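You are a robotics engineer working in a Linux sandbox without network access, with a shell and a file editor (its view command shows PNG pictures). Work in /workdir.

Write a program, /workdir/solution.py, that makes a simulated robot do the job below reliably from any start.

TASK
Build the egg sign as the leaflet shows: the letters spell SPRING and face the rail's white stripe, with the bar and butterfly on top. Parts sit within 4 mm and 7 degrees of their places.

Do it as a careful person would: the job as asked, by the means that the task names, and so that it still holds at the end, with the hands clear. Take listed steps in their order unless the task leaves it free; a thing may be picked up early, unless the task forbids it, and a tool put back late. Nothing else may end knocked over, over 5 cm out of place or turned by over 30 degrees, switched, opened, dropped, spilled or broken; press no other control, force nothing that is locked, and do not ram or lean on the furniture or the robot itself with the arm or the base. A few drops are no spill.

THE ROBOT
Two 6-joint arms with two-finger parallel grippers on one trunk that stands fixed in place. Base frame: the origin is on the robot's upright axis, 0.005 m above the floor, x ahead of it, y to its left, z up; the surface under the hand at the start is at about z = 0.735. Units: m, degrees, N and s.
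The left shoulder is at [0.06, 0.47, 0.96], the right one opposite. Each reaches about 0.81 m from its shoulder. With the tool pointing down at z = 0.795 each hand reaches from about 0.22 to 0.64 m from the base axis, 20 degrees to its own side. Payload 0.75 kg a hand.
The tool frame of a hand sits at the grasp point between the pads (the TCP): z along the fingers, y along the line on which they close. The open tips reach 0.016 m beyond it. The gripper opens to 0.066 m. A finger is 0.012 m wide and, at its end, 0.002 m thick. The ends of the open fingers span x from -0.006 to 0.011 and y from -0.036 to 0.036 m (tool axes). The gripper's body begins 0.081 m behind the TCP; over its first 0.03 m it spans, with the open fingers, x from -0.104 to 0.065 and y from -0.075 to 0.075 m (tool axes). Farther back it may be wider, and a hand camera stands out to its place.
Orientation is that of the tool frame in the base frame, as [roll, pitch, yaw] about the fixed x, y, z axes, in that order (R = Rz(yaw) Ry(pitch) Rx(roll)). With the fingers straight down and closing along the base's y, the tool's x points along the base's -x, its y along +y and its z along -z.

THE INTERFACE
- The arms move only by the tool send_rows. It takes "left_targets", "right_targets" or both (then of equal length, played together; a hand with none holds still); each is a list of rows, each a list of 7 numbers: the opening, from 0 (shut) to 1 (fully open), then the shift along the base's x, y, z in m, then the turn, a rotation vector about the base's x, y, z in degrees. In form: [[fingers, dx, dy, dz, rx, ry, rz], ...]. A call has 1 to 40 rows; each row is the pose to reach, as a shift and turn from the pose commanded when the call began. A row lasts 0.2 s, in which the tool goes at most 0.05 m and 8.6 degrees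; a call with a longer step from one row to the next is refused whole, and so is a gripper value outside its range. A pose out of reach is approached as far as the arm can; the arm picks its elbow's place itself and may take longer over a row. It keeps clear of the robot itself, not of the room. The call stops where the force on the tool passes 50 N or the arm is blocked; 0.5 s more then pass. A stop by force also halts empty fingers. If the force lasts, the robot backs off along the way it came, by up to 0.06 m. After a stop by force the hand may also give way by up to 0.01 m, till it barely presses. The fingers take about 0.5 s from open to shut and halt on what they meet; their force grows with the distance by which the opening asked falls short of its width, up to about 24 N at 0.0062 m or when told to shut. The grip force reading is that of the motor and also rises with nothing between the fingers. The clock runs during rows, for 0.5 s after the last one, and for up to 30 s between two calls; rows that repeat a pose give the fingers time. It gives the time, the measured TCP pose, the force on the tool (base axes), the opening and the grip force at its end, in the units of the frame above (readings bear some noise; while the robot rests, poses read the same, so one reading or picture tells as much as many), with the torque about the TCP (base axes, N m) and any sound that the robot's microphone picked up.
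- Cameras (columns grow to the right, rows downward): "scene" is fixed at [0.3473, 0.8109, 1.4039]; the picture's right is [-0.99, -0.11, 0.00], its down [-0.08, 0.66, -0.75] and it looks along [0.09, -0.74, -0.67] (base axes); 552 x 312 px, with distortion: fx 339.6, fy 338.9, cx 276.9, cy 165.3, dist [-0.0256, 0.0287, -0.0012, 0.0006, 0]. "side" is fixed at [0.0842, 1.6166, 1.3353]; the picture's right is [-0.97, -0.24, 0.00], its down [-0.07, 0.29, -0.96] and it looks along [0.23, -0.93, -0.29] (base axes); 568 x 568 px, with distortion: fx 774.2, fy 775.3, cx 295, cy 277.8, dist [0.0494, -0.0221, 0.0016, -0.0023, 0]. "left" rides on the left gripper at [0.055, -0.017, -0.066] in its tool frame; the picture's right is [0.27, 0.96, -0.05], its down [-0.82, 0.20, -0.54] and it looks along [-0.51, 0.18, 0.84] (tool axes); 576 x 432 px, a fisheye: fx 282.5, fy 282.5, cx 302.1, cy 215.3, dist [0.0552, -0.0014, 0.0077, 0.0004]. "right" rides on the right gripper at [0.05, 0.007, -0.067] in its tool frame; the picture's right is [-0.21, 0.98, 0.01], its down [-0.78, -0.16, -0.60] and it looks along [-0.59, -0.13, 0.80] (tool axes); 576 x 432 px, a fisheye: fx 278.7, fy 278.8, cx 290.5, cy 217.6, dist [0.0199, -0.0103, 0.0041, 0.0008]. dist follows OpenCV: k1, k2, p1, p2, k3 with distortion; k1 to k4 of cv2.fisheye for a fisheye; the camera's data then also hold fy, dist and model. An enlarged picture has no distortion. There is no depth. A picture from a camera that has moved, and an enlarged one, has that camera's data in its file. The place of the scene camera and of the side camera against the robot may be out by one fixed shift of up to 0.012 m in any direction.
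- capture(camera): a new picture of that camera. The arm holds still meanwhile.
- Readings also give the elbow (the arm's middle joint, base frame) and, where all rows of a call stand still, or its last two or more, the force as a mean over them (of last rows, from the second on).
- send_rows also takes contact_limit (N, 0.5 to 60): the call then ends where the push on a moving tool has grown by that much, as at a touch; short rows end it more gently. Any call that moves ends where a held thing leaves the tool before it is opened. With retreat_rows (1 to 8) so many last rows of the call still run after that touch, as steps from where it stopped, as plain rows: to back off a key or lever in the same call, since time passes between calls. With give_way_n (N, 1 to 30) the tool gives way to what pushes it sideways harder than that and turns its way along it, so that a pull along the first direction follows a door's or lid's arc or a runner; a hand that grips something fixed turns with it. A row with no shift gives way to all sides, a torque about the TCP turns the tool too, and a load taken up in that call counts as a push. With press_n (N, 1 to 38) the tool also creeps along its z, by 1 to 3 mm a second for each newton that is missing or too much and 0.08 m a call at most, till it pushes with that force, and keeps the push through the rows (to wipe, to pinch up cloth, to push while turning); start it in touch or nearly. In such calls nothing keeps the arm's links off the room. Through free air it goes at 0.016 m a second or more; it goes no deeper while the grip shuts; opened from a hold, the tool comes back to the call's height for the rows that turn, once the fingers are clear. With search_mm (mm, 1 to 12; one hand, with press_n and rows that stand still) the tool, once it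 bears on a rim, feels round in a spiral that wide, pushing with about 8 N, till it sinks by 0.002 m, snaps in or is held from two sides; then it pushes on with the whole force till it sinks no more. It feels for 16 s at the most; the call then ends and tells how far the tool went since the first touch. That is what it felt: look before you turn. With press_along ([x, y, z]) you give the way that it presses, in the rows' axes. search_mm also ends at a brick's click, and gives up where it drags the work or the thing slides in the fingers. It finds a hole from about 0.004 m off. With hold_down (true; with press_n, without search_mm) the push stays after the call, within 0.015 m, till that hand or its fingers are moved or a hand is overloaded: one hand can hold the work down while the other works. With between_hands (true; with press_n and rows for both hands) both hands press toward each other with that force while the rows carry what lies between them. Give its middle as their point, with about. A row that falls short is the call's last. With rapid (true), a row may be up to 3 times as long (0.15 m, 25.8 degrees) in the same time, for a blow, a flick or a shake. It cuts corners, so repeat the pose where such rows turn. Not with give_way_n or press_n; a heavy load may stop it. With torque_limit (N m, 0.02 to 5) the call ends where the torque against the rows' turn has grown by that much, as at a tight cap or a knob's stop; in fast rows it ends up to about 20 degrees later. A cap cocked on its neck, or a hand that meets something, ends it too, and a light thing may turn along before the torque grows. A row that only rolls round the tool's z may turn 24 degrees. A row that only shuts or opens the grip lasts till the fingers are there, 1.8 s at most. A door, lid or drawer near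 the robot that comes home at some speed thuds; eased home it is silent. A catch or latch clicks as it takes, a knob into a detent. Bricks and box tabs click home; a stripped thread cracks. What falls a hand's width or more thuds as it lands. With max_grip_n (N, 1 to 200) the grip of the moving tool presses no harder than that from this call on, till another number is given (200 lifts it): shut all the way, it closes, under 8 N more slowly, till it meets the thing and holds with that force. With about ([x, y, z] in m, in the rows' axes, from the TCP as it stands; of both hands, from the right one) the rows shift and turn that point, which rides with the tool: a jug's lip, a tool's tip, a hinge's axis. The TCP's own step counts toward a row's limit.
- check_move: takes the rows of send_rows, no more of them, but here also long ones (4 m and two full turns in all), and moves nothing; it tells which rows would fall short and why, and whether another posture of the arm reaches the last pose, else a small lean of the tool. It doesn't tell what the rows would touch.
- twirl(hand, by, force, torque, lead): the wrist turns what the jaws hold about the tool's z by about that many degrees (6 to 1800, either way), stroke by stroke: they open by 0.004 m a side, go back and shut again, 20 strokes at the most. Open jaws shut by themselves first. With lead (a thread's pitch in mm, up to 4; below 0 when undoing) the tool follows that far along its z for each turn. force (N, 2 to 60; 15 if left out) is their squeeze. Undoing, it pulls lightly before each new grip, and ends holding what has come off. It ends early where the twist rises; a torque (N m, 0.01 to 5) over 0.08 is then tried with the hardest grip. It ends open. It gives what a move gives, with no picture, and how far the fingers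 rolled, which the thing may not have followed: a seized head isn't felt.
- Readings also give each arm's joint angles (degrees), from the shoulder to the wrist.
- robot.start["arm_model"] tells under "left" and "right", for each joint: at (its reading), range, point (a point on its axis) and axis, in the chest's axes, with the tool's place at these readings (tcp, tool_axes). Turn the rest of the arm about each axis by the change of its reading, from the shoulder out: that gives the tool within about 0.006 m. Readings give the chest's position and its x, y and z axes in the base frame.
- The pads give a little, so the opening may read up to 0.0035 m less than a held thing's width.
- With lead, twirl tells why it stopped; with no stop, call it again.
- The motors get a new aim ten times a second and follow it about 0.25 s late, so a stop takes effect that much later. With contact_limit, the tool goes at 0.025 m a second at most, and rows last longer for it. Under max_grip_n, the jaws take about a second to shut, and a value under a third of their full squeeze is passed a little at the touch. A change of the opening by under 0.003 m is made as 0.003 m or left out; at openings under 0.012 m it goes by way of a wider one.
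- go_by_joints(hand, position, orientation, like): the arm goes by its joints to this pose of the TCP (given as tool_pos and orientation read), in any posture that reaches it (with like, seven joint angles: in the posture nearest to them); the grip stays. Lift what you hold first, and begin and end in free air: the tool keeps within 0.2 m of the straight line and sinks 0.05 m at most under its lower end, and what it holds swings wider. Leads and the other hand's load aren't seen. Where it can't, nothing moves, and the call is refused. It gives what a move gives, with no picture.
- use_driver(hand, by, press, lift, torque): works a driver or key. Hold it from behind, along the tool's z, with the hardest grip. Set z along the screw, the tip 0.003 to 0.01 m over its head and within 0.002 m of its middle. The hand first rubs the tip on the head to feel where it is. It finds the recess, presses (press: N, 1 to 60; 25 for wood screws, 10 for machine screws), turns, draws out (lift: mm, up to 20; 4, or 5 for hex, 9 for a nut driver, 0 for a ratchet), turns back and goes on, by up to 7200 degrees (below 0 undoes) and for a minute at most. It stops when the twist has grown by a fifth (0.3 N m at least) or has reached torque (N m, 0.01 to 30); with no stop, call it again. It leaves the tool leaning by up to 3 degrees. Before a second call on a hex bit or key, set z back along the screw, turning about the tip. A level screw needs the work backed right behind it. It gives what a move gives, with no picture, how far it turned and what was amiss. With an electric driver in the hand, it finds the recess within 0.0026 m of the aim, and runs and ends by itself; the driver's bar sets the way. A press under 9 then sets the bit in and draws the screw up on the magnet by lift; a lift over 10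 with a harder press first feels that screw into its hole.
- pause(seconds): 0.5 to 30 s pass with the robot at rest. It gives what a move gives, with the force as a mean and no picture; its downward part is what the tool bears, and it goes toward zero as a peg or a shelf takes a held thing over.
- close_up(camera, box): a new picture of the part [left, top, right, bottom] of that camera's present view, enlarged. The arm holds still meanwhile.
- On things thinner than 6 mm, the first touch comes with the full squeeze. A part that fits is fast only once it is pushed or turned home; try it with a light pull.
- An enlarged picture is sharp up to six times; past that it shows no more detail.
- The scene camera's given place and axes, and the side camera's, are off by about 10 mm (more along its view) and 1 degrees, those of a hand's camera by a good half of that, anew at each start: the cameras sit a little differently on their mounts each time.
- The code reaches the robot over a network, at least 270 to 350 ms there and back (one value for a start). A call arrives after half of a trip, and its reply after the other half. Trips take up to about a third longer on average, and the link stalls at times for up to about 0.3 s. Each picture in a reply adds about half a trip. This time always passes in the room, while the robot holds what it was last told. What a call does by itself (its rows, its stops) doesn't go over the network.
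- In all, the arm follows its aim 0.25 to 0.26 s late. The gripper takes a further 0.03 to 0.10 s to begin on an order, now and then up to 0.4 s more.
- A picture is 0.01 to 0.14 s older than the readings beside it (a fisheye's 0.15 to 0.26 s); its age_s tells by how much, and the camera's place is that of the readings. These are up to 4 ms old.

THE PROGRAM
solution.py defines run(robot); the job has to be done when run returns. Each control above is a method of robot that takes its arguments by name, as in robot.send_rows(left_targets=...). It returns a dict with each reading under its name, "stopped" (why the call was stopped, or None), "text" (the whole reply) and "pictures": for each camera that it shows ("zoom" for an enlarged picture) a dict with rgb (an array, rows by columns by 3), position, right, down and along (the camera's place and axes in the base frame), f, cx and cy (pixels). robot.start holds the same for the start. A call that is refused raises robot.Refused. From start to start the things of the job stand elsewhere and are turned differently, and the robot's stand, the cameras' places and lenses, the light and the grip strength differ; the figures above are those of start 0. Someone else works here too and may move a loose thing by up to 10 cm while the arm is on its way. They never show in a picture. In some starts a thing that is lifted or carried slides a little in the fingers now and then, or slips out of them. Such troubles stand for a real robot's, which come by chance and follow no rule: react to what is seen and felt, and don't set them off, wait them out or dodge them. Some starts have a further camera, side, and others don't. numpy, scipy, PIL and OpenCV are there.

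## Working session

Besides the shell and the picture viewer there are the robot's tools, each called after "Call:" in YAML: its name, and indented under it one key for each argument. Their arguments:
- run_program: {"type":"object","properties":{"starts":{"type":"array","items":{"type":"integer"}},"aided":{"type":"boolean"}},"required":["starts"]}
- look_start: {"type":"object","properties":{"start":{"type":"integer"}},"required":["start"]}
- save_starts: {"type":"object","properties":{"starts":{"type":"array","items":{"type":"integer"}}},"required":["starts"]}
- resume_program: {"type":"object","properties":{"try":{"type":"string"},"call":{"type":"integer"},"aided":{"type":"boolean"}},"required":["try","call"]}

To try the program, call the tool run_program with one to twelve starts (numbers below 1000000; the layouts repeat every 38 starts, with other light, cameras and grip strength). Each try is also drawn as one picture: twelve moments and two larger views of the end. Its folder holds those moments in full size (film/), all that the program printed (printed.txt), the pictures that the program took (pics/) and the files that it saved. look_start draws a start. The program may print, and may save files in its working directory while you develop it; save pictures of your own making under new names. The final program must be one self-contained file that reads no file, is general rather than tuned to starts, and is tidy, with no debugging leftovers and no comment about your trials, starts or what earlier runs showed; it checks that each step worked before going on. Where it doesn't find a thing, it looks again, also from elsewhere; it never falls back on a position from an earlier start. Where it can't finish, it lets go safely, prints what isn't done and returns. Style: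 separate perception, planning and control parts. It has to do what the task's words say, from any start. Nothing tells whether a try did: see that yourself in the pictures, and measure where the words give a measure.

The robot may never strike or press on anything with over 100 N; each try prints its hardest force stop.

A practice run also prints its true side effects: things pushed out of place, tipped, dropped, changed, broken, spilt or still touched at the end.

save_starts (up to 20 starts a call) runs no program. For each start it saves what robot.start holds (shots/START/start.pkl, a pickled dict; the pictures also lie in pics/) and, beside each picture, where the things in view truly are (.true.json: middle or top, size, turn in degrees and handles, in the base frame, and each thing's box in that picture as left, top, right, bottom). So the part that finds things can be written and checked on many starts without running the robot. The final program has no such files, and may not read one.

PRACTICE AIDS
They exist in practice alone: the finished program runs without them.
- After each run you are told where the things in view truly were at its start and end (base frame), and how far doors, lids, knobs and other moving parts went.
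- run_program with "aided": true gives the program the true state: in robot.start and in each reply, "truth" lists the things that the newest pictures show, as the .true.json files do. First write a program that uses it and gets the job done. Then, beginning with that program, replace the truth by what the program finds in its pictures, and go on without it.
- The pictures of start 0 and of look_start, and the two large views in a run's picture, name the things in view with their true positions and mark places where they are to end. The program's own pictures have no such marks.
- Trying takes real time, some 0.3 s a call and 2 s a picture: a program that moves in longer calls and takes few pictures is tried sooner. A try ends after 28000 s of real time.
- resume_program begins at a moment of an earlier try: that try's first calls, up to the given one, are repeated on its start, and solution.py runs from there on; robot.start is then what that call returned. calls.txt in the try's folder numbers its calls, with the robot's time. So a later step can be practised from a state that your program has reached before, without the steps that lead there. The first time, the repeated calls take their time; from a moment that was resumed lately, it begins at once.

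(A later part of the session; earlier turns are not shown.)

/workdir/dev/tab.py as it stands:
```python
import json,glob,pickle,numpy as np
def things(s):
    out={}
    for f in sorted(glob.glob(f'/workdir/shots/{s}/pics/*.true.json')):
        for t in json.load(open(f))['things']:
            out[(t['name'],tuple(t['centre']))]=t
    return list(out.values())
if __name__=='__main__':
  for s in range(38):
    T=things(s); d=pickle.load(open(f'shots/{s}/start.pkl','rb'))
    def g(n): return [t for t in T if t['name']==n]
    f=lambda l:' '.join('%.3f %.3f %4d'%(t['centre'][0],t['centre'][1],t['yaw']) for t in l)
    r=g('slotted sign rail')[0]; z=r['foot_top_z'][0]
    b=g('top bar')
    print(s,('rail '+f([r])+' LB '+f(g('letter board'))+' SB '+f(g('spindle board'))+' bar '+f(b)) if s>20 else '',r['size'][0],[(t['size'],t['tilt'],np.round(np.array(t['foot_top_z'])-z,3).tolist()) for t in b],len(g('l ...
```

```bash
cd /workdir && cat src/f_room.py
```

```text
# ====================================================================== planning: room, routes and viewpoints

# Balls that cover the hand, as (x, y, z, radius) in millimetres; a finger's y counts from its pad.
FINGER_BALLS = np.array([(1, 2, 13, 3), (6.5, 2, 13, 3), (-1, 4.5, 4, 5), (6.5, 4.5, 4, 5), (-4, 7, -7, 7), (7, 7, -7, 7),
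                         (-7, 10, -20, 10), (9, 10, -20, 10), (-12, 16, -38, 15), (14, 16, -38, 15),
                         (-13, 18, -62, 19), (14, 18, -62, 19)])
PALM_BALLS = np.array([(0, -52, -101, 26), (0, 52, -101, 26), (0, 0, -110, 38), (42, 0, -104, 25), (-50, 0, -106, 25),
                       (-83, 0, -108, 24), (0, 0, -155, 45), (0, 0, -205, 48)])
CLUTTER_HEIGHT = 0.29
AMPLE = 0.05
DRAWN_BACK = np.array([-25, 95]) * DEG


def hand_balls(arm, opening):
    finger = FINGER_BALLS * MM + (0, opening / 2, 0, 0)
    return np.vstack([finger, finger * (1, -1, 1, 1), PALM_BALLS * MM,
                      np.r_[carry(arm.mount.state, (0, 0, -12 * MM)), 18 * MM]])


def part_balls(part, in_hand):
    low, high = part.shape.corners.min(0), part.shape.corners.max(0)
    radius = (high - low).min() / 2
    axes = [np.linspace(a + radius, b - radius, int((b - a - 2 * radius) / 22 + 1.9)) for a, b in zip(low, high)]
    return np.insert(carry(in_hand, box(*axes) * part.mm), 3, radius * part.mm, axis=1)


def arm_balls(arm, tools, balls):
    """The centres, (pose, ball, 3), and the radii of the hand's balls and the forearm's."""
    elbow, wrist, _ = arm.kinematics.links(arm.kinematics.solve(tools)[0])
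    hand = balls[:, :3] @ np.swapaxes(tools[:, :3, :3], 1, 2) + tools[:, None, :3, 3]
    forearm = wrist[:, None] + (elbow - wrist)[:, None] * np.array([0.25, 0.5, 0.75, 1.0])[:, None]
    return np.concatenate([hand, forearm], 1), np.r_[balls[:, 3], np.full(4, 0.045)]


def gaps(centres, radii, bodies):
    """For each pose, the least gap between its balls and the bodies; no more than AMPLE."""
    least = np.full(centres.shape[:2], AMPLE)
    for body in bodies:
        local = carry(inverse(body.drawing), centres)
        corners = body.shape.corners
        boxed = norm(local - np.clip(local, corners.min(0), corners.max(0))) * body.mm
        near = np.nonzero(boxed - radii < least)
        distance = body.shape.clearance(local[near]) * body.mm
        distance = np.where(distance > 0, np.maximum(distance, boxed[near]), distance)
        least[near] = np.minimum(least[near], distance - radii[near[1]])
    return least.min(1)


def sweep(way):
    return np.abs(np.diff(way, axis=0)) @ (1, 1, 1, 0.4, 0.4, 0.3)


def beyond(planes, points):
    return (points[..., :2] @ planes[:, :2].T + planes[:, 2]).max(-1)


class Room:
    """Tells how much room a hand has. Only the space over the work and toward the robot is known to be
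    free; elsewhere other things may stand, so the hands stay high."""

    def __init__(self, world, arms):
        self.world, self.arms = world, arms
        self.desk = self.free = None
        self.trunk = Body('trunk', trunk_shape([arm.kinematics.shoulder / MM for arm in arms]))
        fingers = [Body('finger', shape, state=shift(y=side * (FULL_OPENING / 2 - 3 * MM))) for side, shape in FINGERS.items()]
        self.fields = {arm: View(arm.robot.start['pictures'][arm.side], arm.mount, fingers) for arm in arms}

    def mark_out(self, views):
        """Notes where the table is certain to bear: under the work, and in front of it as far as its top is seen."""
        world = self.world
        corners = np.vstack([body.corners[:, :2] for body in world.known])
        shoulders = [arm.kinematics.shoulder[:2] + (-0.2, 0.15 * arm.sign) for arm in self.arms]
        bare = ndimage.binary_erosion(top_view(views, PAINTS['white'], world.height, world.known)[0] > 0.8, iterations=7)
        in_front = (GRID[..., 0] < world.rail.position[0]) & (np.abs(GRID[..., 1] - world.rail.position[1]) < 0.3)
        self.desk = ConvexHull(np.vstack([corners, GRID[bare & in_front]])).equations
        self.free = ConvexHull(np.vstack([corners, shoulders])).equations

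    def clutter_gaps(self, centres, radii):
        above = centres[..., 2] - radii - self.world.height - CLUTTER_HEIGHT
        inside = -AMPLE if self.free is None else 0.08 - beyond(self.free, centres) - radii
        return np.minimum(np.maximum(above, inside).min(1), AMPLE)

    def table_gaps(self, centres, radii):
        return (centres[..., 2] - radii).min(1) - self.world.height

    def balls(self, arm):
        balls = hand_balls(arm, arm.opening)
        return balls if arm.held is None else np.vstack([balls, part_balls(arm.held, arm.held.state)])

    def arm_gaps(self, centres, radii, other, tools):
        """The gaps to the other arm at any of these poses, less a margin."""
        theirs, their_radii = arm_balls(other, np.array(tools), self.balls(other))
        big = their_radii > 6 * MM
        theirs, their_radii = theirs[:, big].reshape(-1, 3), np.tile(their_radii[big], len(theirs))
        ours = centres[:, radii > 6 * MM]
        distances = cdist(ours.reshape(-1, 3), theirs) - their_radii
        return (distances.min(1).reshape(ours.shape[:2]) - radii[radii > 6 * MM]).min(1) - 0.03

    def fixed_gaps(self, centres, radii, held):
        """The gaps to all but the arms and the held part. What may stand beside the work counts less."""
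        bodies = [body for body in self.world.known if body is not held] + [self.trunk]
        clutter = self.clutter_gaps(centres, radii)
        return np.min([gaps(centres, radii, bodies), self.table_gaps(centres, radii),
                       np.where(clutter > 0, 0.02 + clutter, 0.02 + 0.2 * clutter)], axis=0)

    def clearance(self, arm, tools, other_tools=()):
        centres, radii = arm_balls(arm, tools, self.balls(arm))
        return np.minimum(self.fixed_gaps(centres, radii, arm.held),
                          self.arm_gaps(centres, radii, arm.other, [arm.other.tool.pose, *other_tools]))

    @staticmethod
    def ways(ends):
        """Ways between two postures, the plainest first: raised at the shoulder, then also drawn back."""
        def raised(angles):
            return ends - np.outer(angles, (0, DEG, 0, 0, 0, 0))

        random = np.random.default_rng(0)
        ways = [raised(angles) for angles in itertools.product((0, 6, 14, 26), repeat=2)]
        for _ in range(250):
            vias = ends + (ends[::-1] - ends) * random.random((2, 6)) ** 3
            vias[:, 1:3] += (DRAWN_BACK - vias[:, 1:3]) * random.random((2, 2))
            ways.append(np.insert(raised(random.uniform(0, 20, 2)), 1, vias, axis=0))
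        ways = [np.insert(ends, 1, way, axis=0) for way in ways]
        return sorted(ways, key=lambda way: sweep(way).sum() + 0.1 * len(way))

    def route(self, arm, goal):
        """Joint waypoints to a pose, and how much room they lack."""
        ends = np.array([arm.true_angles(), arm.kinematics.solve(goal)[0]])
        at_ends = self.clearance(arm, arm.kinematics.tool(ends))
        best = None
        for way in self.ways(ends):
            path = [np.linspace(a, b, int(length / (2.5 * DEG)) + 2) for a, b, length in zip(way, way[1:], sweep(way))]
            tools = arm.kinematics.tool(np.vstack(path))
            away = norm(tools[:, None, :3, 3] - tools[[0, -1], :3, 3])
            needed = np.minimum((at_ends - 2 * MM + 0.2 * np.maximum(away - 0.03, 0)).min(1), 0.025)
            lack = max((needed - self.clearance(arm, tools)).max(), 0)
            if best is None or lack < best[1] - 1 * MM:
                best = way[1:], lack
            if best[1] <= 2 * MM:
                break
        return best

    def viewpoint(self, arm, points, cost, other_tools=(), distances=(0.2, 0.27, 0.35, 0.45, 0.58)):
        """A pose from which the hand's camera sees the points; cost(sights, distances) rates the lines of sight."""
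        target = points.mean(0)
        bearing, dip, distance, ahead, aside = np.array(list(itertools.product(
            np.arange(-180, 180, 12) * DEG, np.array([22, 32, 45, 60, 78]) * DEG, distances,
            np.array([18, 42]) * DEG, np.array([-30, 0, 30]) * DEG))).T
        eye = arm.mount.state[:3, 3]
        through_gap = ahead > 30 * DEG
        aside = np.where(through_gap, np.where(aside == 0, -eye[1] / 0.1, np.nan), aside)
        in_tool = unit(np.c_[-np.sin(ahead), np.tan(aside), np.cos(ahead)])
        with np.errstate(invalid='ignore'):
            slope = np.arccos(np.sin(dip) / np.cos(aside))
        heading = bearing - np.arctan2(in_tool[:, 1], np.cos(aside) * np.sin(slope))
        sights = np.c_[np.cos(dip) * np.cos(bearing), np.cos(dip) * np.sin(bearing), -np.sin(dip)]
        rotations = about_z(heading) @ about_y(np.pi - (slope - ahead))
        tools = poses(rotations, target - sights * distance[:, None] - rotations @ eye)
        some = np.flatnonzero(np.isfinite(slope))
        some = some[arm.spare_reach(tools[some]) > 0.015]
        travel = np.abs(arm.kinematics.solve(tools[some])[0] - arm.true_angles()).max(1)
        costs = cost(sights[some], distance[some]) + 0.15 * travel + 0.1 * through_gap[some]
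        blockers = self.world.known + arm.other.stance.bodies
        best, best_cost = None, np.inf
        for batch in np.array_split(np.argsort(costs), len(some) // 40 + 1):
            if not len(batch) or costs[batch[0]] > best_cost:
                break
            for k, room in zip(batch, self.clearance(arm, tools[some[batch]], other_tools)):
                if room > 0.025 and costs[k] < best_cost:
                    tool, field = tools[some[k]], self.fields[arm]
                    local = carry(inverse(tool), points)
                    seen = field.contains(field.project(local), 25) & field.sees(local, [])
                    if costs[k] + 4 * (1 - seen.mean()) < best_cost:
                        seen &= ~self.hidden(carry(tool, eye), points, blockers)
                    if costs[k] + 4 * (1 - seen.mean()) < best_cost:
                        best, best_cost = tool, costs[k] + 4 * (1 - seen.mean())
        return best

    @staticmethod
    def hidden(eye, points, bodies):
        """Which points are hidden by bodies other than those in which they lie."""
        hidden = np.zeros(len(points), bool)
        for body in bodies:
            back = inverse(body.drawing)
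            local = carry(back, points)
            hidden |= body.shape.hides(carry(back, eye), local, 1.0) & (body.shape.clearance(local) > 1.5)
        return hidden
```

```bash
cd /workdir && cat src/g_plan.py
```

```text
# ====================================================================== planning: grasps and slides

UNWORKABLE = 20.0
REGRASP = 4.0


@dataclass(eq=False)
class Grasp:
    """A way to hold a body: the tool's pose in the body's frame, the width between the pads, how far the fingers
    open to take it or leave it, and how awkward it is."""
    pose: np.ndarray
    width: float
    opening: float
    cost: float = 0.0


def pinches(body, point, width, headings, leans, cost=0.0, spare=16 * MM, short=0.0, roll=0):
    """Grasps at a point of the drawing, or short of it. The first of the leans is the best. Angles are in degrees."""
    return [Grasp(shift(*(np.array(point) * body.mm)) @ tool_down(heading * DEG, lean * DEG, roll * DEG)
                  @ shift(*(-PAD - Z * short)), width * body.mm, min(width * body.mm + spare, FULL_OPENING),
                  cost + ((abs(lean) - leans[0]) / 45) ** 2)
            for heading in headings for lean in leans]


def turns(count):
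    return np.array([turn(Z * 2 * np.pi * k / count) for k in range(count)])


@dataclass(eq=False)
class Step:
    """A part and the seat where it belongs.
    depth   how far it sinks in          tips    the points that go in first, in its own frame
    search  how widely it feels round    grasps  how it can be held
    alike   turns that leave it alike    stops   seats where it can be set down to be taken anew
    loose   turns that the closing fingers may give it"""
    part: Body
    seat: Seat
    depth: float
    tips: np.ndarray
    search: float
    grasps: list
    alike: np.ndarray
    stops: tuple = ()
    loose: tuple = (np.eye(4),)

    def errors(self):
        """How far each tip is from home, in the seat's axes, and by what angle the part is turned."""
        places = inverse(self.seat.pose) @ self.part.pose @ self.alike
        angles = norm(rotation_vector(places) * (1, 1, len(self.alike) < 3))
        nearest = angles.argmin()
        return carry(places[nearest], self.tips) - self.tips, angles[nearest]

    @property
    def done(self):
        offsets, angle = self.errors()
        return self.part.parent is self.seat and norm(offsets).max() < 2.5 * MM and angle < 6 * DEG


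def egg_step(egg, seat, stops):
    by_faces = pinches(egg, (0, 0, 38), 8, (0, 180), (10, 0, 20, 30, 40, 50))
    by_faces += pinches(egg, (0, 0, 27), 8, (0, 180), (45, 37, 55), 1.5, short=17 * MM)
    by_edges = pinches(egg, (0, 0, 22), 42.5, (90, -90), (35, 50), 2, 14 * MM)
    lying = pinches(egg, (0, 0, 21), 42.5, (90, -90), (90, -90, 70, -70, 110, -110), 2, 14 * MM, 4.5 * MM)
    return Step(egg, seat, 14 * egg.mm, np.array([(0, 0, -14)]) * egg.mm, 1.5 * MM, by_faces + by_edges + lying,
                turns(1), stops)


def spindle_step(spindle, seat):
    by_top = pinches(spindle, (0, 0, SPINDLE_HEIGHT - 7), 16, [0], (20, 5, 35, 45, 55, 65))
    by_middle = pinches(spindle, (0, 0, SPINDLE_HEIGHT / 2), 16, [0], (90, -90, 65, 45), 2, short=1 * MM)
    upside_down = shift(z=SPINDLE_HEIGHT * spindle.mm) @ turn(X * np.pi)
    return Step(spindle, seat, PEG * spindle.mm, np.array([(0, 0, -PEG)]) * spindle.mm, 0.8 * MM, by_top + by_middle,
                np.concatenate([turns(24), upside_down @ turns(24)]))


def bar_step(bar, seat):
    grasps = [grasp for x in (0, 20, 40)
              for grasp in pinches(bar, (-x, 0, 0), 24, [0], (0, 12, 24, 36), x / 30, short=3 * MM)]
    for x, (roll, width, short) in itertools.product((-26, 26), ((90, 14, 4), (-90, 14, 4), (180, 24, 3))):
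        grasps += pinches(bar, (x, 0, 0), width, [0], (0, 15, 30), 1, 22 * MM, short * MM, roll)
    tips = box((-HOLE_X, HOLE_X), [0], [-BAR_SIZE[2] / 2]) * bar.mm
    return Step(bar, seat, PEG * bar.mm, tips, 1.0 * MM, grasps, turns(2),
                loose=tuple(turn(X * angle * DEG) for angle in (0, 10, -10, 20, -20)))


def butterfly_step(butterfly, seat):
    by_faces = pinches(butterfly, (0, 0, 25), 8, [0], (10, 0, 20, 30, 40))
    by_edges = pinches(butterfly, (0, 0, 36), 57.4, [90], (20, 35, 50), 2.5)
    lying = pinches(butterfly, (0, 0, 12), 44, [90], (90, -90, 70, -70, 110, -110), 2, 14 * MM, 4.5 * MM)
    return Step(butterfly, seat, 10 * butterfly.mm, np.array([(0, 0, -10)]) * butterfly.mm, 1.2 * MM,
                by_faces + by_edges + lying, turns(2))


def leaflet_steps(world):
    rail, top = world.rail, RAIL_SIZE[2]
    slots = [Seat(rail, (x, 0, top)) for x in SLOT_XS]
    stops = (*slots, *(Seat(world.letter_board, place) for place in EGG_SEATS))
    return [*(egg_step(egg, slot, stops) for egg, slot in zip(world.eggs, slots)),
            *(spindle_step(spindle, Seat(rail, (x, 0, top))) for spindle, x in zip(world.spindles, (-HOLE_X, HOLE_X))),
            bar_step(world.bar, Seat(rail, (0, 0, top + SPINDLE_HEIGHT + BAR_SIZE[2] / 2))),
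            butterfly_step(world.butterfly, Seat(world.bar, (0, 0, BAR_SIZE[2] / 2)))]


@dataclass(eq=False)
class Hold:
    """An arm with a grasp, on a body that is thought of as turned by `spin`."""
    arm: Arm
    grasp: Grasp
    spin: np.ndarray
    cost: float = 0.0

    def tool(self, where):
        return where @ self.spin @ self.grasp.pose


def cheapest(costs):
    return np.unravel_index(costs.argmin(), costs.shape)


def reach_costs(arm, tools, lift=0.0):
    spare = np.minimum(arm.spare_reach(tools), arm.spare_reach(shift(z=lift) @ tools)) if lift else arm.spare_reach(tools)
    return np.where(spare > 6 * MM, (np.maximum(0.03 - spare, 0) / 0.024) ** 2, UNWORKABLE + 150 * (6 * MM - spare))


def room_costs(room):
    return np.where(room > 1 * MM, (np.maximum(0.008 - room, 0) / 0.007) ** 2, UNWORKABLE + 500 * (1 * MM - room))


def rim(body, spacing=0.02):
    """Points round a body's footprint, in its own frame."""
    corners = body.shape.corners[:, :2] * body.mm
    hull = corners[ConvexHull(corners).vertices]
    sides = [np.linspace(a, b, int(norm(b - a) / spacing) + 1, endpoint=False) for a, b in zip(hull, np.roll(hull, -1, 0))]
    return level(np.vstack(sides), 4 * MM)


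def carry_each(frames, points):
    return points @ np.swapaxes(frames[..., :3, :3], -1, -2) + frames[..., None, :3, 3]


def stand_in(body, where):
    return Body(body.name, body.shape, body.scale, where)


def trailed(body, point, pull, count=6):
    """The poses through which a lying body trails behind a point of it that is pulled."""
    where, centre, places = body.pose, body.corners.mean(0), []
    for _ in range(count):
        lever = point - centre
        swing = np.cross(lever, pull / count)[2] / (1.4 * lever @ lever + 0.02 ** 2)
        move = shift(*(point + pull / count)) @ turn(Z * swing) @ shift(*-point)
        where, point, centre = move @ where, carry(move, point), carry(move, centre)
        places.append(where)
    return np.array(places)


class Planner:
    """Chooses arms and grasps, and where to slide the rail so that the arms can reach."""

    def __init__(self, world, room, arms):
        self.world, self.room, self.arms = world, room, arms

    # ---- grasps

    def hand_costs(self, arm, tools, grasps, obstacles):
        """How tight it is for the hand at poses given as (..., grasp, 4, 4)."""
        costs = np.zeros(tools.shape[:-2])
        openings = np.array([grasp.opening for grasp in grasps])
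        for opening in set(openings):
            some = tools[..., openings == opening, :, :]
            centres, radii = arm_balls(arm, some.reshape(-1, 4, 4), hand_balls(arm, opening))
            tips = radii < 4 * MM
            radii = np.where(tips, -3 * MM, radii)
            room = np.minimum(gaps(centres, radii, obstacles), self.room.table_gaps(centres, radii))
            clutter = np.minimum(self.room.clutter_gaps(centres, radii) - 0.03, 0)
            costs[..., openings == opening] = (room_costs(room) + np.minimum((clutter / 0.04) ** 2, 3)).reshape(some.shape[:-2])
        return costs

    @staticmethod
    def tools(step, where):
        """The tool's poses, (like turn, grasp, 4, 4), with the part at this pose."""
        return where @ step.alike[:, None] @ np.array([grasp.pose for grasp in step.grasps])

    def holding_costs(self, step, where):
        """What it costs to hold the step's part at this pose, as (arm, like turn, grasp)."""
        tools = self.tools(step, where)
        obstacles = [body for body in self.world.known if body is not step.part] + [self.room.trunk]
        return np.array([self.hand_costs(arm, tools, step.grasps, obstacles) + reach_costs(arm, tools, step.depth + 8 * MM)
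                         for arm in self.arms]) + [grasp.cost / 2 for grasp in step.grasps]

    def taking_costs(self, step, where):
        """What it costs to take the part at this pose, as (arm, turn, grasp), and these turns."""
        spins = np.concatenate([turned @ step.alike for turned in step.loose])
        extra = np.repeat(norm(rotation_vector(np.array(step.loose))) / (12 * DEG), len(step.alike)) ** 2
        return self.holding_costs(replace(step, alike=spins), where) + extra[:, None], spins

    def detours(self, step):
        """The steps that would set the part down at a free stop."""
        return [replace(step, seat=seat, alike=spin[None]) for seat in step.stops for spin in turns(2)
                if self.world.occupant(seat) in (None, step.part)]

    def costs_to_go(self, step, regrasps):
        """What it costs to bring the part home from each hold, as (arm, grasp), taking it anew so often at most."""
        costs = put = self.holding_costs(step, step.seat.pose).min(1)
        for _ in range(regrasps):
            swaps = self.swap_costs(step, self.arms[0], tuple(step.grasps)).min(1)
            stops = [self.holding_costs(detour, detour.seat.pose).min(1) for detour in self.detours(step)]
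            costs = np.min([put, [(swaps + costs[1]).min(1), (swaps.T + costs[0]).min(1)],
                            *(there + REGRASP + (there + costs).min() for there in stops)], axis=0)
        return costs

    def first_hold(self, step):
        take, spins = self.taking_costs(step, step.part.pose)
        total = take + self.costs_to_go(step, 0)[:, None]
        if total.min() > REGRASP:
            total = take + self.costs_to_go(step, 2)[:, None]
        arm, spin, grasp = cheapest(total)
        return Hold(self.arms[arm], step.grasps[grasp], spins[spin], total.min())

    def next_hold(self, step, arm):
        """What is to be done with the part in this hand, as a step and a hold: by this hand over the seat of the
        step or of a detour, or by the other hand, which is then to take it over."""
        side = self.arms.index(arm)
        now = Grasp(inverse(step.part.state), arm.opening, min(arm.opening + 16 * MM, FULL_OPENING))

        def putting(leg, later=0.0):
            costs = self.holding_costs(replace(leg, grasps=[now]), leg.seat.pose)[side, :, 0] + later
            return leg, Hold(arm, now, leg.alike[costs.argmin()], costs.min())

        options = [putting(step)]
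        if options[0][1].cost > REGRASP:
            to_go = self.costs_to_go(step, 1)
            options += [putting(detour, REGRASP + (self.holding_costs(detour, detour.seat.pose).min(1) + to_go).min())
                        for detour in self.detours(step)]
            total = self.swap_costs(step, arm, (now,))[0] + to_go[1 - side]
            spin, grasp = cheapest(total)
            options.append((step, Hold(arm.other, step.grasps[grasp], step.alike[spin], total.min())))
        return min(options, key=lambda option: option[1].cost)

    # ---- changing hands

    def meetings(self, giver, giving, taking, spots):
        """Poses in the air for a part that two tools hold, (..., pose, 4, 4), such that each comes from its own side."""
        across = unit(taking[..., :3, 2] - giving[..., :3, 2] + (1e-4, 2e-4, 3e-4)) * giver.sign
        up = unit(np.cross(across, (0.31, 0.53, 0.79)))
        frames = poses(np.stack([np.cross(across, up), across, up], -1), (giving + taking)[..., :3, 3] / 2)
        places = [shift(x, y, self.world.height + height) @ turn(Y * angle * DEG)
                  for x, y, height in spots for angle in range(0, 360, 20)]
        return np.array(places) @ inverse(frames)[..., None, :, :]

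    @staticmethod
    def posture_costs(arm, tools):
        """A wrist that is nearly straight or near a stop is hard to steer."""
        q, limits = arm.kinematics.solve(tools)[0], arm.kinematics
        margin = np.minimum(q - limits.low, limits.high - q)[..., 3:].min(-1)
        return reach_costs(arm, tools) + 3 * np.maximum(1 - margin / (35 * DEG), 0) ** 2 + (q[..., 3] / (150 * DEG)) ** 4

    @functools.lru_cache(maxsize=None)
    def swap_costs(self, step, giver, grasps):
        """What it costs to hand the part over from each of these grasps, as (given, like turn, taken)."""
        giving = np.array([grasp.pose for grasp in grasps])
        taking = self.tools(step, np.eye(4))
        theirs = np.array([hand_balls(giver.other, grasp.opening) for grasp in step.grasps])
        centres = carry_each(taking, theirs[..., :3])
        costs = np.full((len(grasps), *taking.shape[:2]), 5 * UNWORKABLE)
        for given, grasp in enumerate(grasps):
            ours = np.vstack([hand_balls(giver, opening) for opening in (grasp.width, grasp.opening)])
            distances = (cdist(centres.reshape(-1, 3), carry(grasp.pose, ours[:, :3])) - ours[:, 3]).min(1)
            room = (distances.reshape(centres.shape[:-1]) - theirs[..., 3]).min(-1)
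            some = room > 5 * MM
            places = self.meetings(giver, giving[given], taking[some], [(0.4, 0, 0.25)])
            postures = (self.posture_costs(giver, places @ giving[given])
                        + self.posture_costs(giver.other, places @ taking[some][:, None]))
            costs[given][some] = REGRASP + postures.min(1) + np.maximum(2 - room[some] / (8 * MM), 0)
        awkward = np.array([grasp.cost for grasp in grasps])[:, None, None] + [grasp.cost for grasp in step.grasps]
        return costs + awkward / 4

    def meeting(self, part, hold):
        """Where the part is to be held for the other hand to take it."""
        giver, giving, taking = hold.arm.other, inverse(part.state), hold.tool(np.eye(4))
        places = self.meetings(giver, giving, taking, box((0.34, 0.4, 0.46), (-0.08, 0, 0.08), (0.14, 0.2, 0.26, 0.33)))
        costs = 3 * places[:, 2, 3] + 20 * np.maximum(beyond(self.room.desk, places[:, :3, 3]) + 0.06, 0)
        for arm, tool in ((giver, giving), (hold.arm, taking)):
            for tools in (places @ tool, places @ tool @ shift(z=-0.06)):
                centres, radii = arm_balls(arm, tools, self.room.balls(arm))
                costs = costs + self.posture_costs(arm, tools) + room_costs(self.room.fixed_gaps(centres, radii, part) - 0.02)
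        return places[costs.argmin()]

    # ---- drawing things nearer

    def drag(self, step):
        """How a fingertip best draws a lying part nearer, as the arm, the tool's pose and the pull; None if it can't."""
        part, world = step.part, self.world
        obstacles = [body for body in world.known if body is not part]
        balls = part_balls(part, np.eye(4))
        points = carry(part.pose, step.tips * X) if part is world.bar else part.corners.mean(0)[None]
        points[:, 2] = world.height + 2 * balls[0, 3]
        fingertip = Grasp(shift(*-FINGERTIP), 0, 0)
        snug = min(gaps(carry_each(part.pose[None], balls[:, :3]), balls[:, 3], obstacles)[0], 0) - 2 * MM
        best, best_cost = None, self.taking_costs(step, part.pose)[0].min() - 1
        for arm, point in itertools.product(self.arms, points):
            outward = np.arctan2(*(point - arm.kinematics.shoulder)[1::-1])
            tools = np.array([shift(*point) @ tool_down(outward + aside * DEG, lean * DEG) @ spin @ fingertip.pose
                              for aside in (0, -25, 25) for lean in (10, 20, 30, 40, 48) for spin in turns(2)])
            for bearing, distance in itertools.product((-60, -30, 0, 30, 60), (0.03, 0.05, 0.08, 0.11, 0.14)):
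                pull = -distance * about_z(outward + bearing * DEG)[:, 0]
                ways = np.array([shift(*(pull * share)) @ tools for share in (0, 0.5, 1)])
                pressing = (reach_costs(arm, ways, 0.03) + self.hand_costs(arm, ways[:, :, None], [fingertip], obstacles)[..., 0]).max(0)
                places = trailed(part, point, pull)
                if (pressing.min() < UNWORKABLE and beyond(self.room.desk, places[-1, :3, 3]) < 0.05
                        and gaps(carry_each(places, balls[:, :3]), balls[:, 3], obstacles).min() > snug):
                    cost = pressing.min() / 2 + self.taking_costs(step, places[-1])[0].min() + 5 * distance
                    if cost < best_cost:
                        best, best_cost = (arm, tools[pressing.argmin()], pull), cost
        return best

    def prospects(self, steps, moves):
        """What each step would cost after each of these moves of the rail, as (step, move)."""
        rail, done, result = self.world.rail, {}, []
        for step in steps:
            goal = Seat(done.get(step.seat.body, step.seat.body), step.seat.place).pose
            sign = [*done.values(), *(body for body in self.world.group(rail) if body is not step.part and body not in done)]
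            tools = self.tools(step, goal)
            take = self.taking_costs(step, step.part.pose)[0].min(1)
            put = np.stack([(self.hand_costs(arm, tools, step.grasps, sign)
                             + reach_costs(arm, moves[:, None, None] @ tools, step.depth + 8 * MM)).min(1)
                            for arm in self.arms], 1) + [grasp.cost / 2 for grasp in step.grasps]
            result.append(np.minimum((take + put).min((1, 2)), take.min() + put.min((1, 2)) + 1.5 * REGRASP))
            done[step.part] = stand_in(step.part, goal)
        return np.array(result)

    def handles(self):
        """The rail is too wide for the gripper, so it is held by the wall between an empty slot and its side."""
        rail = self.world.rail
        width, top = (RAIL_SIZE[1] - SLOT_SIZE[1]) / 2, RAIL_SIZE[2]
        return [grasp for x in SLOT_XS if self.world.occupant(Seat(rail, (x, 0, top))) is None for side in (-1, 1)
                for grasp in pinches(rail, (x, side * (RAIL_SIZE[1] - width) / 2, top + 1), width, (0, 180),
                                     (0, 15, 30, 40), abs(x) / 200, 5 * MM)]

    def crowding(self, places):
        """How far the rail at these poses would lack room from other things or stand out over the known table."""
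        world = self.world
        points = carry_each(places, rim(world.rail))
        lack = np.maximum(beyond(self.room.desk, points).max(-1) - 0.03, beyond(self.room.desk, places[..., :3, 3]) + 0.03)
        for body in world.known + [self.room.trunk]:
            if body is not world.rail and body.parent in (world.table, None):
                lack = np.maximum(lack, 0.015 - beyond(ConvexHull(body.corners[:, :2]).equations, points).min(-1))
        return lack

    def slide(self, steps):
        """The rail's best slide for the steps to come, as the hold on it and its goal; None if none helps."""
        rail = self.world.rail
        now = rail.pose
        if self.prospects(steps, np.eye(4)[None]).max() < REGRASP:
            return None
        offsets = box(np.arange(-0.32, 0.13, 0.02), np.arange(-0.32, 0.33, 0.02), np.arange(-120, 121, 10) * DEG)

        def places(some, share=1.0):
            return poses(about_z(some[:, 2] * share) @ now[:3, :3], now[:3, 3] + level(some[:, :2] * share, 0))

        at_first = max(self.crowding(now[None])[0], 0)
        for share in np.linspace(1, 0.1, 10):
            offsets = offsets[self.crowding(places(offsets, share)) < 1 * MM + (at_first + 5 * MM) * (share < 1)]
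        handles = self.handles()
        if not len(offsets) or not handles:
            return None
        held = np.array([handle.pose for handle in handles])
        obstacles = [body for body in self.world.known if body is not rail] + [self.room.trunk]
        holding = np.array([self.hand_costs(arm, now @ held, handles, obstacles) + reach_costs(arm, now @ held, 0.02)
                            + np.max([reach_costs(arm, places(offsets, share)[:, None] @ held) for share in (0.3, 0.6, 1)], 0)
                            for arm in self.arms]) + [handle.cost for handle in handles]
        possible = holding.min((0, 2)) < UNWORKABLE
        if not possible.any():
            return None
        offsets, holding = offsets[possible], holding[:, possible]
        costs = self.prospects(steps, np.concatenate([places(offsets) @ inverse(now), np.eye(4)[None]])).sum(0)
        gains = costs[-1] - costs[:-1] - holding.min((0, 2)) - 3 * norm(offsets[:, :2]) - 1.5 * np.abs(offsets[:, 2])
        best = gains.argmax()
        arm, handle = cheapest(holding[:, best])
        return (Hold(self.arms[arm], handles[handle], np.eye(4)), places(offsets[[best]])[0]) if gains[best] > 3 else None
```

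```bash
cd /workdir && cat dev/rec.py dev/main2.py dev/rp.py dev/tr.sh dev/ed.py dev/mont.py
```

```text
# dev: recording / replaying robot, comparison with truth
from dv import *
import dv,traceback,os
class Recorder:
    def __init__(s,robot):
        s.r=robot; s.start=robot.start; s.Refused=robot.Refused; s.truth={}; s.note(robot.start); s.n=0; s.last=robot.start
        s.f=open('rec.pkl' if not isinstance(robot,Exact) else '/dev/null','wb'); s.keep('start',{},robot.start)
    def keep(s,*e): pickle.dump((s.n,*e),s.f); s.f.flush()
    def note(s,o):
        by={}
        for t in o.get('truth') or []: by.setdefault(t['name'],[]).append(t)
        for k,v in by.items():
            old=s.truth.get(k)
            if old and k not in('letter egg','beaded spindle','top bar','wooden butterfly') and len(v)==len(old)==1 and norm(np.array(v[0]['centre'])-old[0]['centre'])>.012: log('  (true: %s moved %s)'%(k,((np.array(v[0]['centre'])-old[0]['centre'])/MM).round()))
        s.truth.update(by)
    def __getattr__(s,name):
        def f(**k):
            try: o=getattr(s.r,name)(**k)
            except s.Refused as e: s.keep(name,k,str(e)); raise
            s.n+=1; s.keep(name,k,o); s.note(o)
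            if 'clock' in o: s.last=o
            for l in o.get('text','').split('\n'):
                if any(w in l for w in('reach','sound','thud')): log('  (%s)'%l[:150])
            return o
        return f
def entries(f):
    with open(f,'rb') as h:
        while h.peek(1): yield pickle.load(h)
class Replay:
    Refused=RuntimeError
    def __init__(s,f): s.log=pickle.load(open(f,'rb')); s.start=s.log[0][2]; s.i=1
    def reading(s):
        while s.i<len(s.log) and s.log[s.i][0]=='send_rows': s.i+=1
        return [l[2] for l in s.log[:s.i] if 'clock' in l[2]][-1]
    def capture(s,camera,box=None):
        s.reading(); s.i+=1; return s.log[s.i-1][2]
    close_up=capture
def replay_arms():
    def send(self,commands,fingers=None): self.take_reading(self.robot.r.reading()); self.command=self.angles
    dv.Arm.send=send; dv.Room.route=lambda s,arm,goal:([arm.kinematics.solve(goal)[0]],0)
TN={'rail':'slotted sign rail','letter board':'letter board','spindle board':'spindle board','bar':'top bar','butterfly':'wooden butterfly'}
def tname(b): return TN.get(b.name) or ('letter egg' if b.name.startswith('egg') else 'beaded spindle')
def versus(b,truth):
    c=b.point(*(b.shape.corners.min(0)+b.shape.corners.max(0))/2); T=truth.get(tname(b))
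    if not T: return None
    t=min(T,key=lambda t:norm(c-t['centre'])); per=360 if b.name[:3] in('rai','egg') or 'board' in b.name else 180
    return (c-t['centre'])/MM,0 if tname(b)=='beaded spindle' else (yaw_of(b.pose)/DEG-t['yaw']+per/2)%per-per/2,t
def report(w,truth,bodies=None):
    out=[]
    for b in bodies or w.bases+[w.bar]:
        v=versus(b,truth) if b in w.known else None
        out.append(b.name[:3]+(' %.0f,%.0f,%.0f/%.0f'%(*v[0],v[1]) if v else ' -')+(' tilt %.0f/%.0f'%(np.arccos(abs(b.pose[2,2]))/DEG,v[2]['tilt']) if v and b is w.bar else ''))
    return ' | '.join(out)

STATE={'t':time.time()}
def log(what,arm=None,miss=None,**k):
    r=STATE['r']; o=[what]
    if what=='state':
        b=k['builder']; checkpoint(b); done=[s.part for s in b.steps if s.done]; new=[p for p in done if p not in STATE.get('done',[])]; first='done' not in STATE; STATE['done']=done
        if not new and not first: return
        o=['DONE',report(b.world,r.truth,None if first else [b.world.rail]+new),'%ds'%(time.time()-STATE['t'])]; k={}
    if what.startswith('TROUBLE'):
        STATE['troubles']=STATE.get('troubles',0)+1
        if STATE['troubles']>STATE.get('most',99): raise KeyboardInterrupt
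    if what=='look':
        os.makedirs('ov',exist_ok=True); kn=k.pop('known'); V=k.pop('views')
        for i,v in enumerate(V): cv2.imwrite('ov/%03d.jpg'%(r.n-len(V)+1+i),draw(v,kn))
        if not k['lost']: return
    if miss is not None: o.append('%.1f,%.1f,%.1f/%.1f,%.1f,%.1f'%(*miss[:3]/MM,*miss[3:]/DEG))
    if arm: o.append('op%.1f F%.0f,%.0f,%.0f'%(arm.opening/MM,*r.last[arm.side+'_force']))
    o+=['%s=%s'%(a,'%.4g'%b if isinstance(b,float) else b) for a,b in k.items()]
    with open('log.txt','a') as f: print('#%d'%r.n,*o,file=f)
dv.log=log
class Exact:
    class Refused(Exception): pass
    def __init__(s,f,n=0):
        s.it=entries(f); e=next(s.it); s.start=e[3]
        while e[0]<n: e=next(s.it)
    def __getattr__(s,name):
        def f(**k):
            i,n,kk,o=next(s.it); assert n==name,(i,n,name)
            if isinstance(o,str): raise s.Refused(o)
            return o
        return f
MOVES=[]
_follow=dv.Arm.follow; _send=dv.Arm.send
def _f(self,path,free=True,shake=0.): self._want=path[-1]; _follow(self,path,free,shake); MOVES[-1].update(free=free,heading=self.heading)
def _s(self,commands,fingers=None,**k):
    m=dict(side=self.side,q0=self.angles,c0=self.command,c=np.array(commands),want=self.__dict__.pop('_want',None),held=self.held is not None)
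    try: return _send(self,commands,fingers,**k)
    finally: m.update(q=self.angles,n=STATE['r'].n,F=STATE['r'].last[self.side+'_force'],M=STATE['r'].last[self.side+'_moment']); MOVES.append(m)
dv.Arm.follow=_f; dv.Arm.send=_s
Recorder.save=lambda s:pickle.dump(MOVES,open('moves.pkl','wb'))

class _P(pickle.Pickler):
    def persistent_id(s,o): return 'robot' if isinstance(o,Recorder) else None
class _U(pickle.Unpickler):
    def persistent_load(s,i): return STATE['r']
    def find_class(s,m,n): return STATE['r'].Refused if n=='Refused' else super().find_class(m,n)
def checkpoint(*things):
    os.makedirs('ck',exist_ok=True)
    with open('ck/%03d.pkl'%STATE['r'].n,'wb') as f: _P(f).dump(things)
def restore(run,n):
    STATE['r'].n=n; return _U(open('/workdir/runs/%s/ck/%03d.pkl'%(run,n),'rb')).load()
import sys; sys.path.insert(0,'/workdir/dev')
from rec import *
RESUME=None
def run(robot):
    r=Recorder(robot); STATE['r']=r; STATE['most']=6
    b=restore(*RESUME)[0] if RESUME else Builder(r)
    try: b.build()
    except Trouble as e: print(e)
    except KeyboardInterrupt: print('too many troubles')
    except Exception: traceback.print_exc(-2)
    r.save(); print(sum(s.done for s in b.steps),'done',STATE.get('troubles',0),'troubles',round(time.time()-STATE['t']),round(time.process_time()))
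# offline replay helpers
from rec import *
import rec
def begin(run,n=0):
    os.system('mkdir -p /tmp/rp%d; rm -rf /tmp/rp%d/*'%((os.getpid(),)*2)); os.chdir('/tmp/rp%d'%os.getpid()); os.system('ln -sfn /tmp/rp%d /tmp/rp_last'%os.getpid())
    r=Recorder(Exact('/workdir/runs/%s/rec.pkl'%run,n)); STATE['r']=r
    return (restore(run,n)[0] if n else Builder(r)),r
def survey_views(run,most=16):
    """a fresh builder and the survey's views, whatever moves the program would make now"""
    b,r=begin(run); views=[]
    class R:
        def capture(s,camera): return s.o
    b.eyes.robot=R(); first=None
    for i,name,k,o in entries('/workdir/runs/%s/rec.pkl'%run):
        if isinstance(o,str): continue
        r.note(o)
        if name in('send_rows','go_by_joints'):
            for a in b.arms:
                if a.side+'_targets' in k or k.get('hand')==a.side: a.take_reading(o)
        if name=='close_up': views=views[:8 if len(views)<16 else 16]; break
        if name=='capture':
            b.eyes.robot.o=o; views+=b.eyes.pictures([b.arms[k['camera']=='right']])
            if len(views)>=most: break
    return b,r,views
for d in /workdir/runs/$1*; do echo "-- $(basename $d) enters $(grep -c ' enter ' $d/log.txt) puts $(grep -c '== put' $d/log.txt)"; grep 'TROUBLE\|  (\|lack\|hand over' $d/log.txt | cut -c1-${2:-110} | head -${3:-12}; done
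def edit(f,*pairs):
    f='/workdir/src/'+f if '/' not in f else f
    s=open(f).read()
    for a,b in pairs:
        if isinstance(a,tuple):
            assert s.count(a[0])==1,('start',s.count(a[0]),a[0]); i=s.index(a[0]); j=s.index(a[1],i) if a[1] else len(s); s=s[:i]+b+s[j:]
        else:
            assert s.count(a)==1,(s.count(a),a); s=s.replace(a,b)
    open(f,'w').write(s)
import cv2,sys,numpy as np
def mont(ims,out='/workdir/dev/m.png',cols=3,w=None):
    ims=[cv2.imread(i) if isinstance(i,str) else i for i in ims]
    ims=[i if i.ndim==3 else cv2.cvtColor(i,cv2.COLOR_GRAY2BGR) for i in ims]
    if w: ims=[cv2.resize(i,(w,int(i.shape[0]*w/i.shape[1])),interpolation=cv2.INTER_AREA if w<i.shape[1] else cv2.INTER_CUBIC) for i in ims]
    W=max(i.shape[1] for i in ims); rows=[]
    for k in range(0,len(ims),cols):
        r=ims[k:k+cols]; H=max(i.shape[0] for i in r)
        c=np.zeros((H,W*cols,3),np.uint8)
        for j,i in enumerate(r): c[:i.shape[0],j*W:j*W+i.shape[1]]=i
        rows.append(c)
    cv2.imwrite(out,np.vstack(rows))
if __name__=='__main__':
    mont(sys.argv[3:],cols=int(sys.argv[1]),w=int(sys.argv[2]))
```

```bash
cd /workdir && cat dev/dv.py; grep -n "" runs/022_start41/log.txt | sed -n '/#40[0-9]/,$p' | cut -d: -f2- | cut -c1-150 | head -70
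```

```text
# dev: load the source parts into one namespace, drawing helpers
import glob,sys,pickle,time,json
sys.path.insert(0,'/workdir/dev')
for _f in sorted(glob.glob('/workdir/src/*.py')): exec(compile(open(_f).read(),_f,'exec'),globals())
from mont import mont
from tab import things
np.set_printoptions(precision=3,suppress=True,linewidth=200)
def draw(view,bodies,others=(),k=1):
    im=np.ascontiguousarray(np.clip(view.image*200,0,255).astype(np.uint8)[...,::-1]); im=cv2.resize(im,None,fx=k,fy=k,interpolation=cv2.INTER_CUBIC)
    for b in bodies:
        o=Outline(view,b,others or bodies)
        if not len(o): continue
        for p,a in zip(o.pixels,o.agreement()): cv2.circle(im,tuple((((p+.5)*k-.5)*8).astype(int)),8,(0,255,0) if a else (0,0,255),-1,cv2.LINE_AA,3)
    return im
def truthpose(t): return flat_pose(*t['centre'][:2],t['yaw']*DEG,t['foot_top_z'][0])
def edge_report(outlines,minn=30,lim=.1):
    """mean offset of each model line over many fitted views, in drawing mm"""
    by={}
    for o in outlines:
        o.project();o.match(7); sh=o.body.shape; a,b=sh._table[:2]
        T=inverse(o.view.camera.pose)@o.body.pose; m=o.planes@T[:3,:3]; r=(o.planes*carry(T,o.points)).sum(1)
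        d=norm(o.points[:,None]-a)+norm(o.points[:,None]-b)-norm(a-b); idx=d.argmin(1)
        for i in np.flatnonzero((o.weights>.2)&(d.min(1)<1e-7)): by.setdefault((o.body.name,idx[i]),(sh,[]))[1].append(np.r_[m[i],-r[i]/sh.mm])
    for (n,i),(sh,v) in sorted(by.items()):
        v=np.array(v)
        if len(v)<minn: continue
        x=np.zeros(3)
        for s in (3,2,1,.5,.4,.4):
            w=1/(1+((v[:,:3]@x-v[:,3])/s)**2)**2; x=np.linalg.solve(v[:,:3].T@(v[:,:3]*w[:,None])+np.eye(3)*.01*w.sum(),v[:,:3].T@(w*v[:,3]))
        if norm(x)>lim: print(n,(sh._table[0][i]/sh.mm).round(1),(sh._table[1][i]/sh.mm).round(1),len(v),'%.2f'%w.mean(),x.round(2))
#400 scores rai=79/282 let=96/179 spi=84/390
#400   tips at=[[0.8, -0.3, 0.4]] angle=0.1758
#408 scores rai=73/718 let=97/197 spi=66/421
#408 chose body=spindle 2 share=0.7103 found=False
#408   tips at=[[0.2, -0.2, 0.6]] angle=0.1387
#408 DONE rai 1,4,1/0 | spi 1,4,1/0 674s
#413 scores spi=99/70 bar=98/249
#418 scores rai=82/11 spi=79/76 bar=86/252
#418 chose body=bar share=0.9202 found=True
#418 chose body=bar share=0.9274 found=True
#418 chose body=bar share=0.96 found=True
#418 == take bar side=left cost=1.713 grasp=17
#421 scores spi=100/12 bar=0/63
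#421 chose body=bar share=0.773 found=True
#421 TROUBLE the bar has moved
#422 == take bar side=left cost=2.855 grasp=17
#426 scores spi=100/14 bar=63/60
#426 chose body=bar share=0.9831 found=True
#426 TROUBLE the bar has moved
#427 == take bar side=left cost=3.44 grasp=17
#428 lack lack=4.242
#433 scores spi=100/7 bar=100/63
#436 scores bar=99/163
#440 grip -0.6,1.2,0.3/-0.1,-0.2,0.5 op36.0 F-3,-1,2
#441 shut op13.7 F-1,-0,1 width=0.01426
#443 lifted op13.3 F3,0,-2
#443 == put bar cost=0 home=True
#450 scores rai=71/886 let=87/76 spi=72/52 bar=53/217
#450 chose body=bar share=0.9296 found=True
#450   tips at=[[-6.6, 30.8, 34.5], [-6.8, 22.3, 29.1]] angle=2.37
#456 scores rai=72/707 let=90/62 spi=79/45 bar=89/293
#456   tips at=[[-2.2, 0.7, 25.3], [-2.3, -1.6, 21.1]] angle=0.9908
#459 enter -0.9,0.3,5.5/-0.0,-0.2,-0.4 op13.3 F-3,1,0
#464 scores rai=62/666 let=94/64 spi=79/45 bar=89/300
#464 chose body=rail share=0.7 found=False
#464   tips at=[[0.6, 0.1, 15.2], [0.6, 1.4, 14.6]] angle=0.2828
#465 home -2.0,0.7,-0.9/0.5,-0.6,-0.4 op13.3 F-3,3,4
#470 scores rai=49/564 let=92/73 spi=78/47 bar=88/260
#470 chose body=rail share=0.7 found=False
#470 look lost=['rail']
#470 TROUBLE lost sight of the rail
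#472   (true: slotted sign rail moved [ 42. 198.  27.])
#472 TROUBLE the left arm was stopped: stopped in row 19 (left hand): the held thing left the tool; the commanded pose is now the measured one
#478 scores rai=4/191 let=100/42
#480 scores rai=3/163 let=100/15 spi=100/23
#480 chose body=rail share=0.72 found=False
#482 scores rai=0/134 let=89/27 spi=91/56
#482 chose body=rail share=0.72 found=False
#484 scores rai=10/154 let=100/19 spi=64/93
#484 chose body=rail share=0.72 found=False
#486 scores rai=4/48 let=100/20 spi=73/88
#486 chose body=rail share=0.72 found=False
#489 scores rai=0/71 spi=60/88
#489 chose body=rail share=0.72 found=False
#491 scores rai=0/205 let=98/62 spi=71/26
#491 chose body=rail share=0.72 found=False
#493 scores rai=1/112 let=99/69 spi=82/8
#493 chose body=rail share=0.72 found=False
#495 scores rai=0/42 let=93/57 spi=51/39
#495 chose body=rail share=0.72 found=False
#498 scores rai=0/53 let=100/69
#498 chose body=rail share=0.72 found=False
#500 scores spi=49/60
#500 chose body=rail share=0.72 found=False
#502 scores rai=8/71 let=100/26 spi=51/61
#502 chose body=rail share=0.72 found=False
#504 scores spi=33/57
#504 chose body=rail share=0.72 found=False
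#506 scores rai=2/99 let=95/22 spi=65/83
#506 chose body=rail share=0.72 found=False
```

```bash
cd /workdir && ls runs/022_start41/ov | sed -n '/44[0-9]/,/471/p' | tr '\n' ' '; python dev/mont.py 3 620 runs/022_start41/ov/{466,467,468,469,470}.jpg
```

```text
446.jpg 447.jpg 448.jpg 449.jpg 450.jpg 452.jpg 453.jpg 454.jpg 455.jpg 456.jpg 460.jpg 461.jpg 462.jpg 463.jpg 464.jpg 466.jpg 467.jpg 468.jpg 469.jpg 470.jpg 
```

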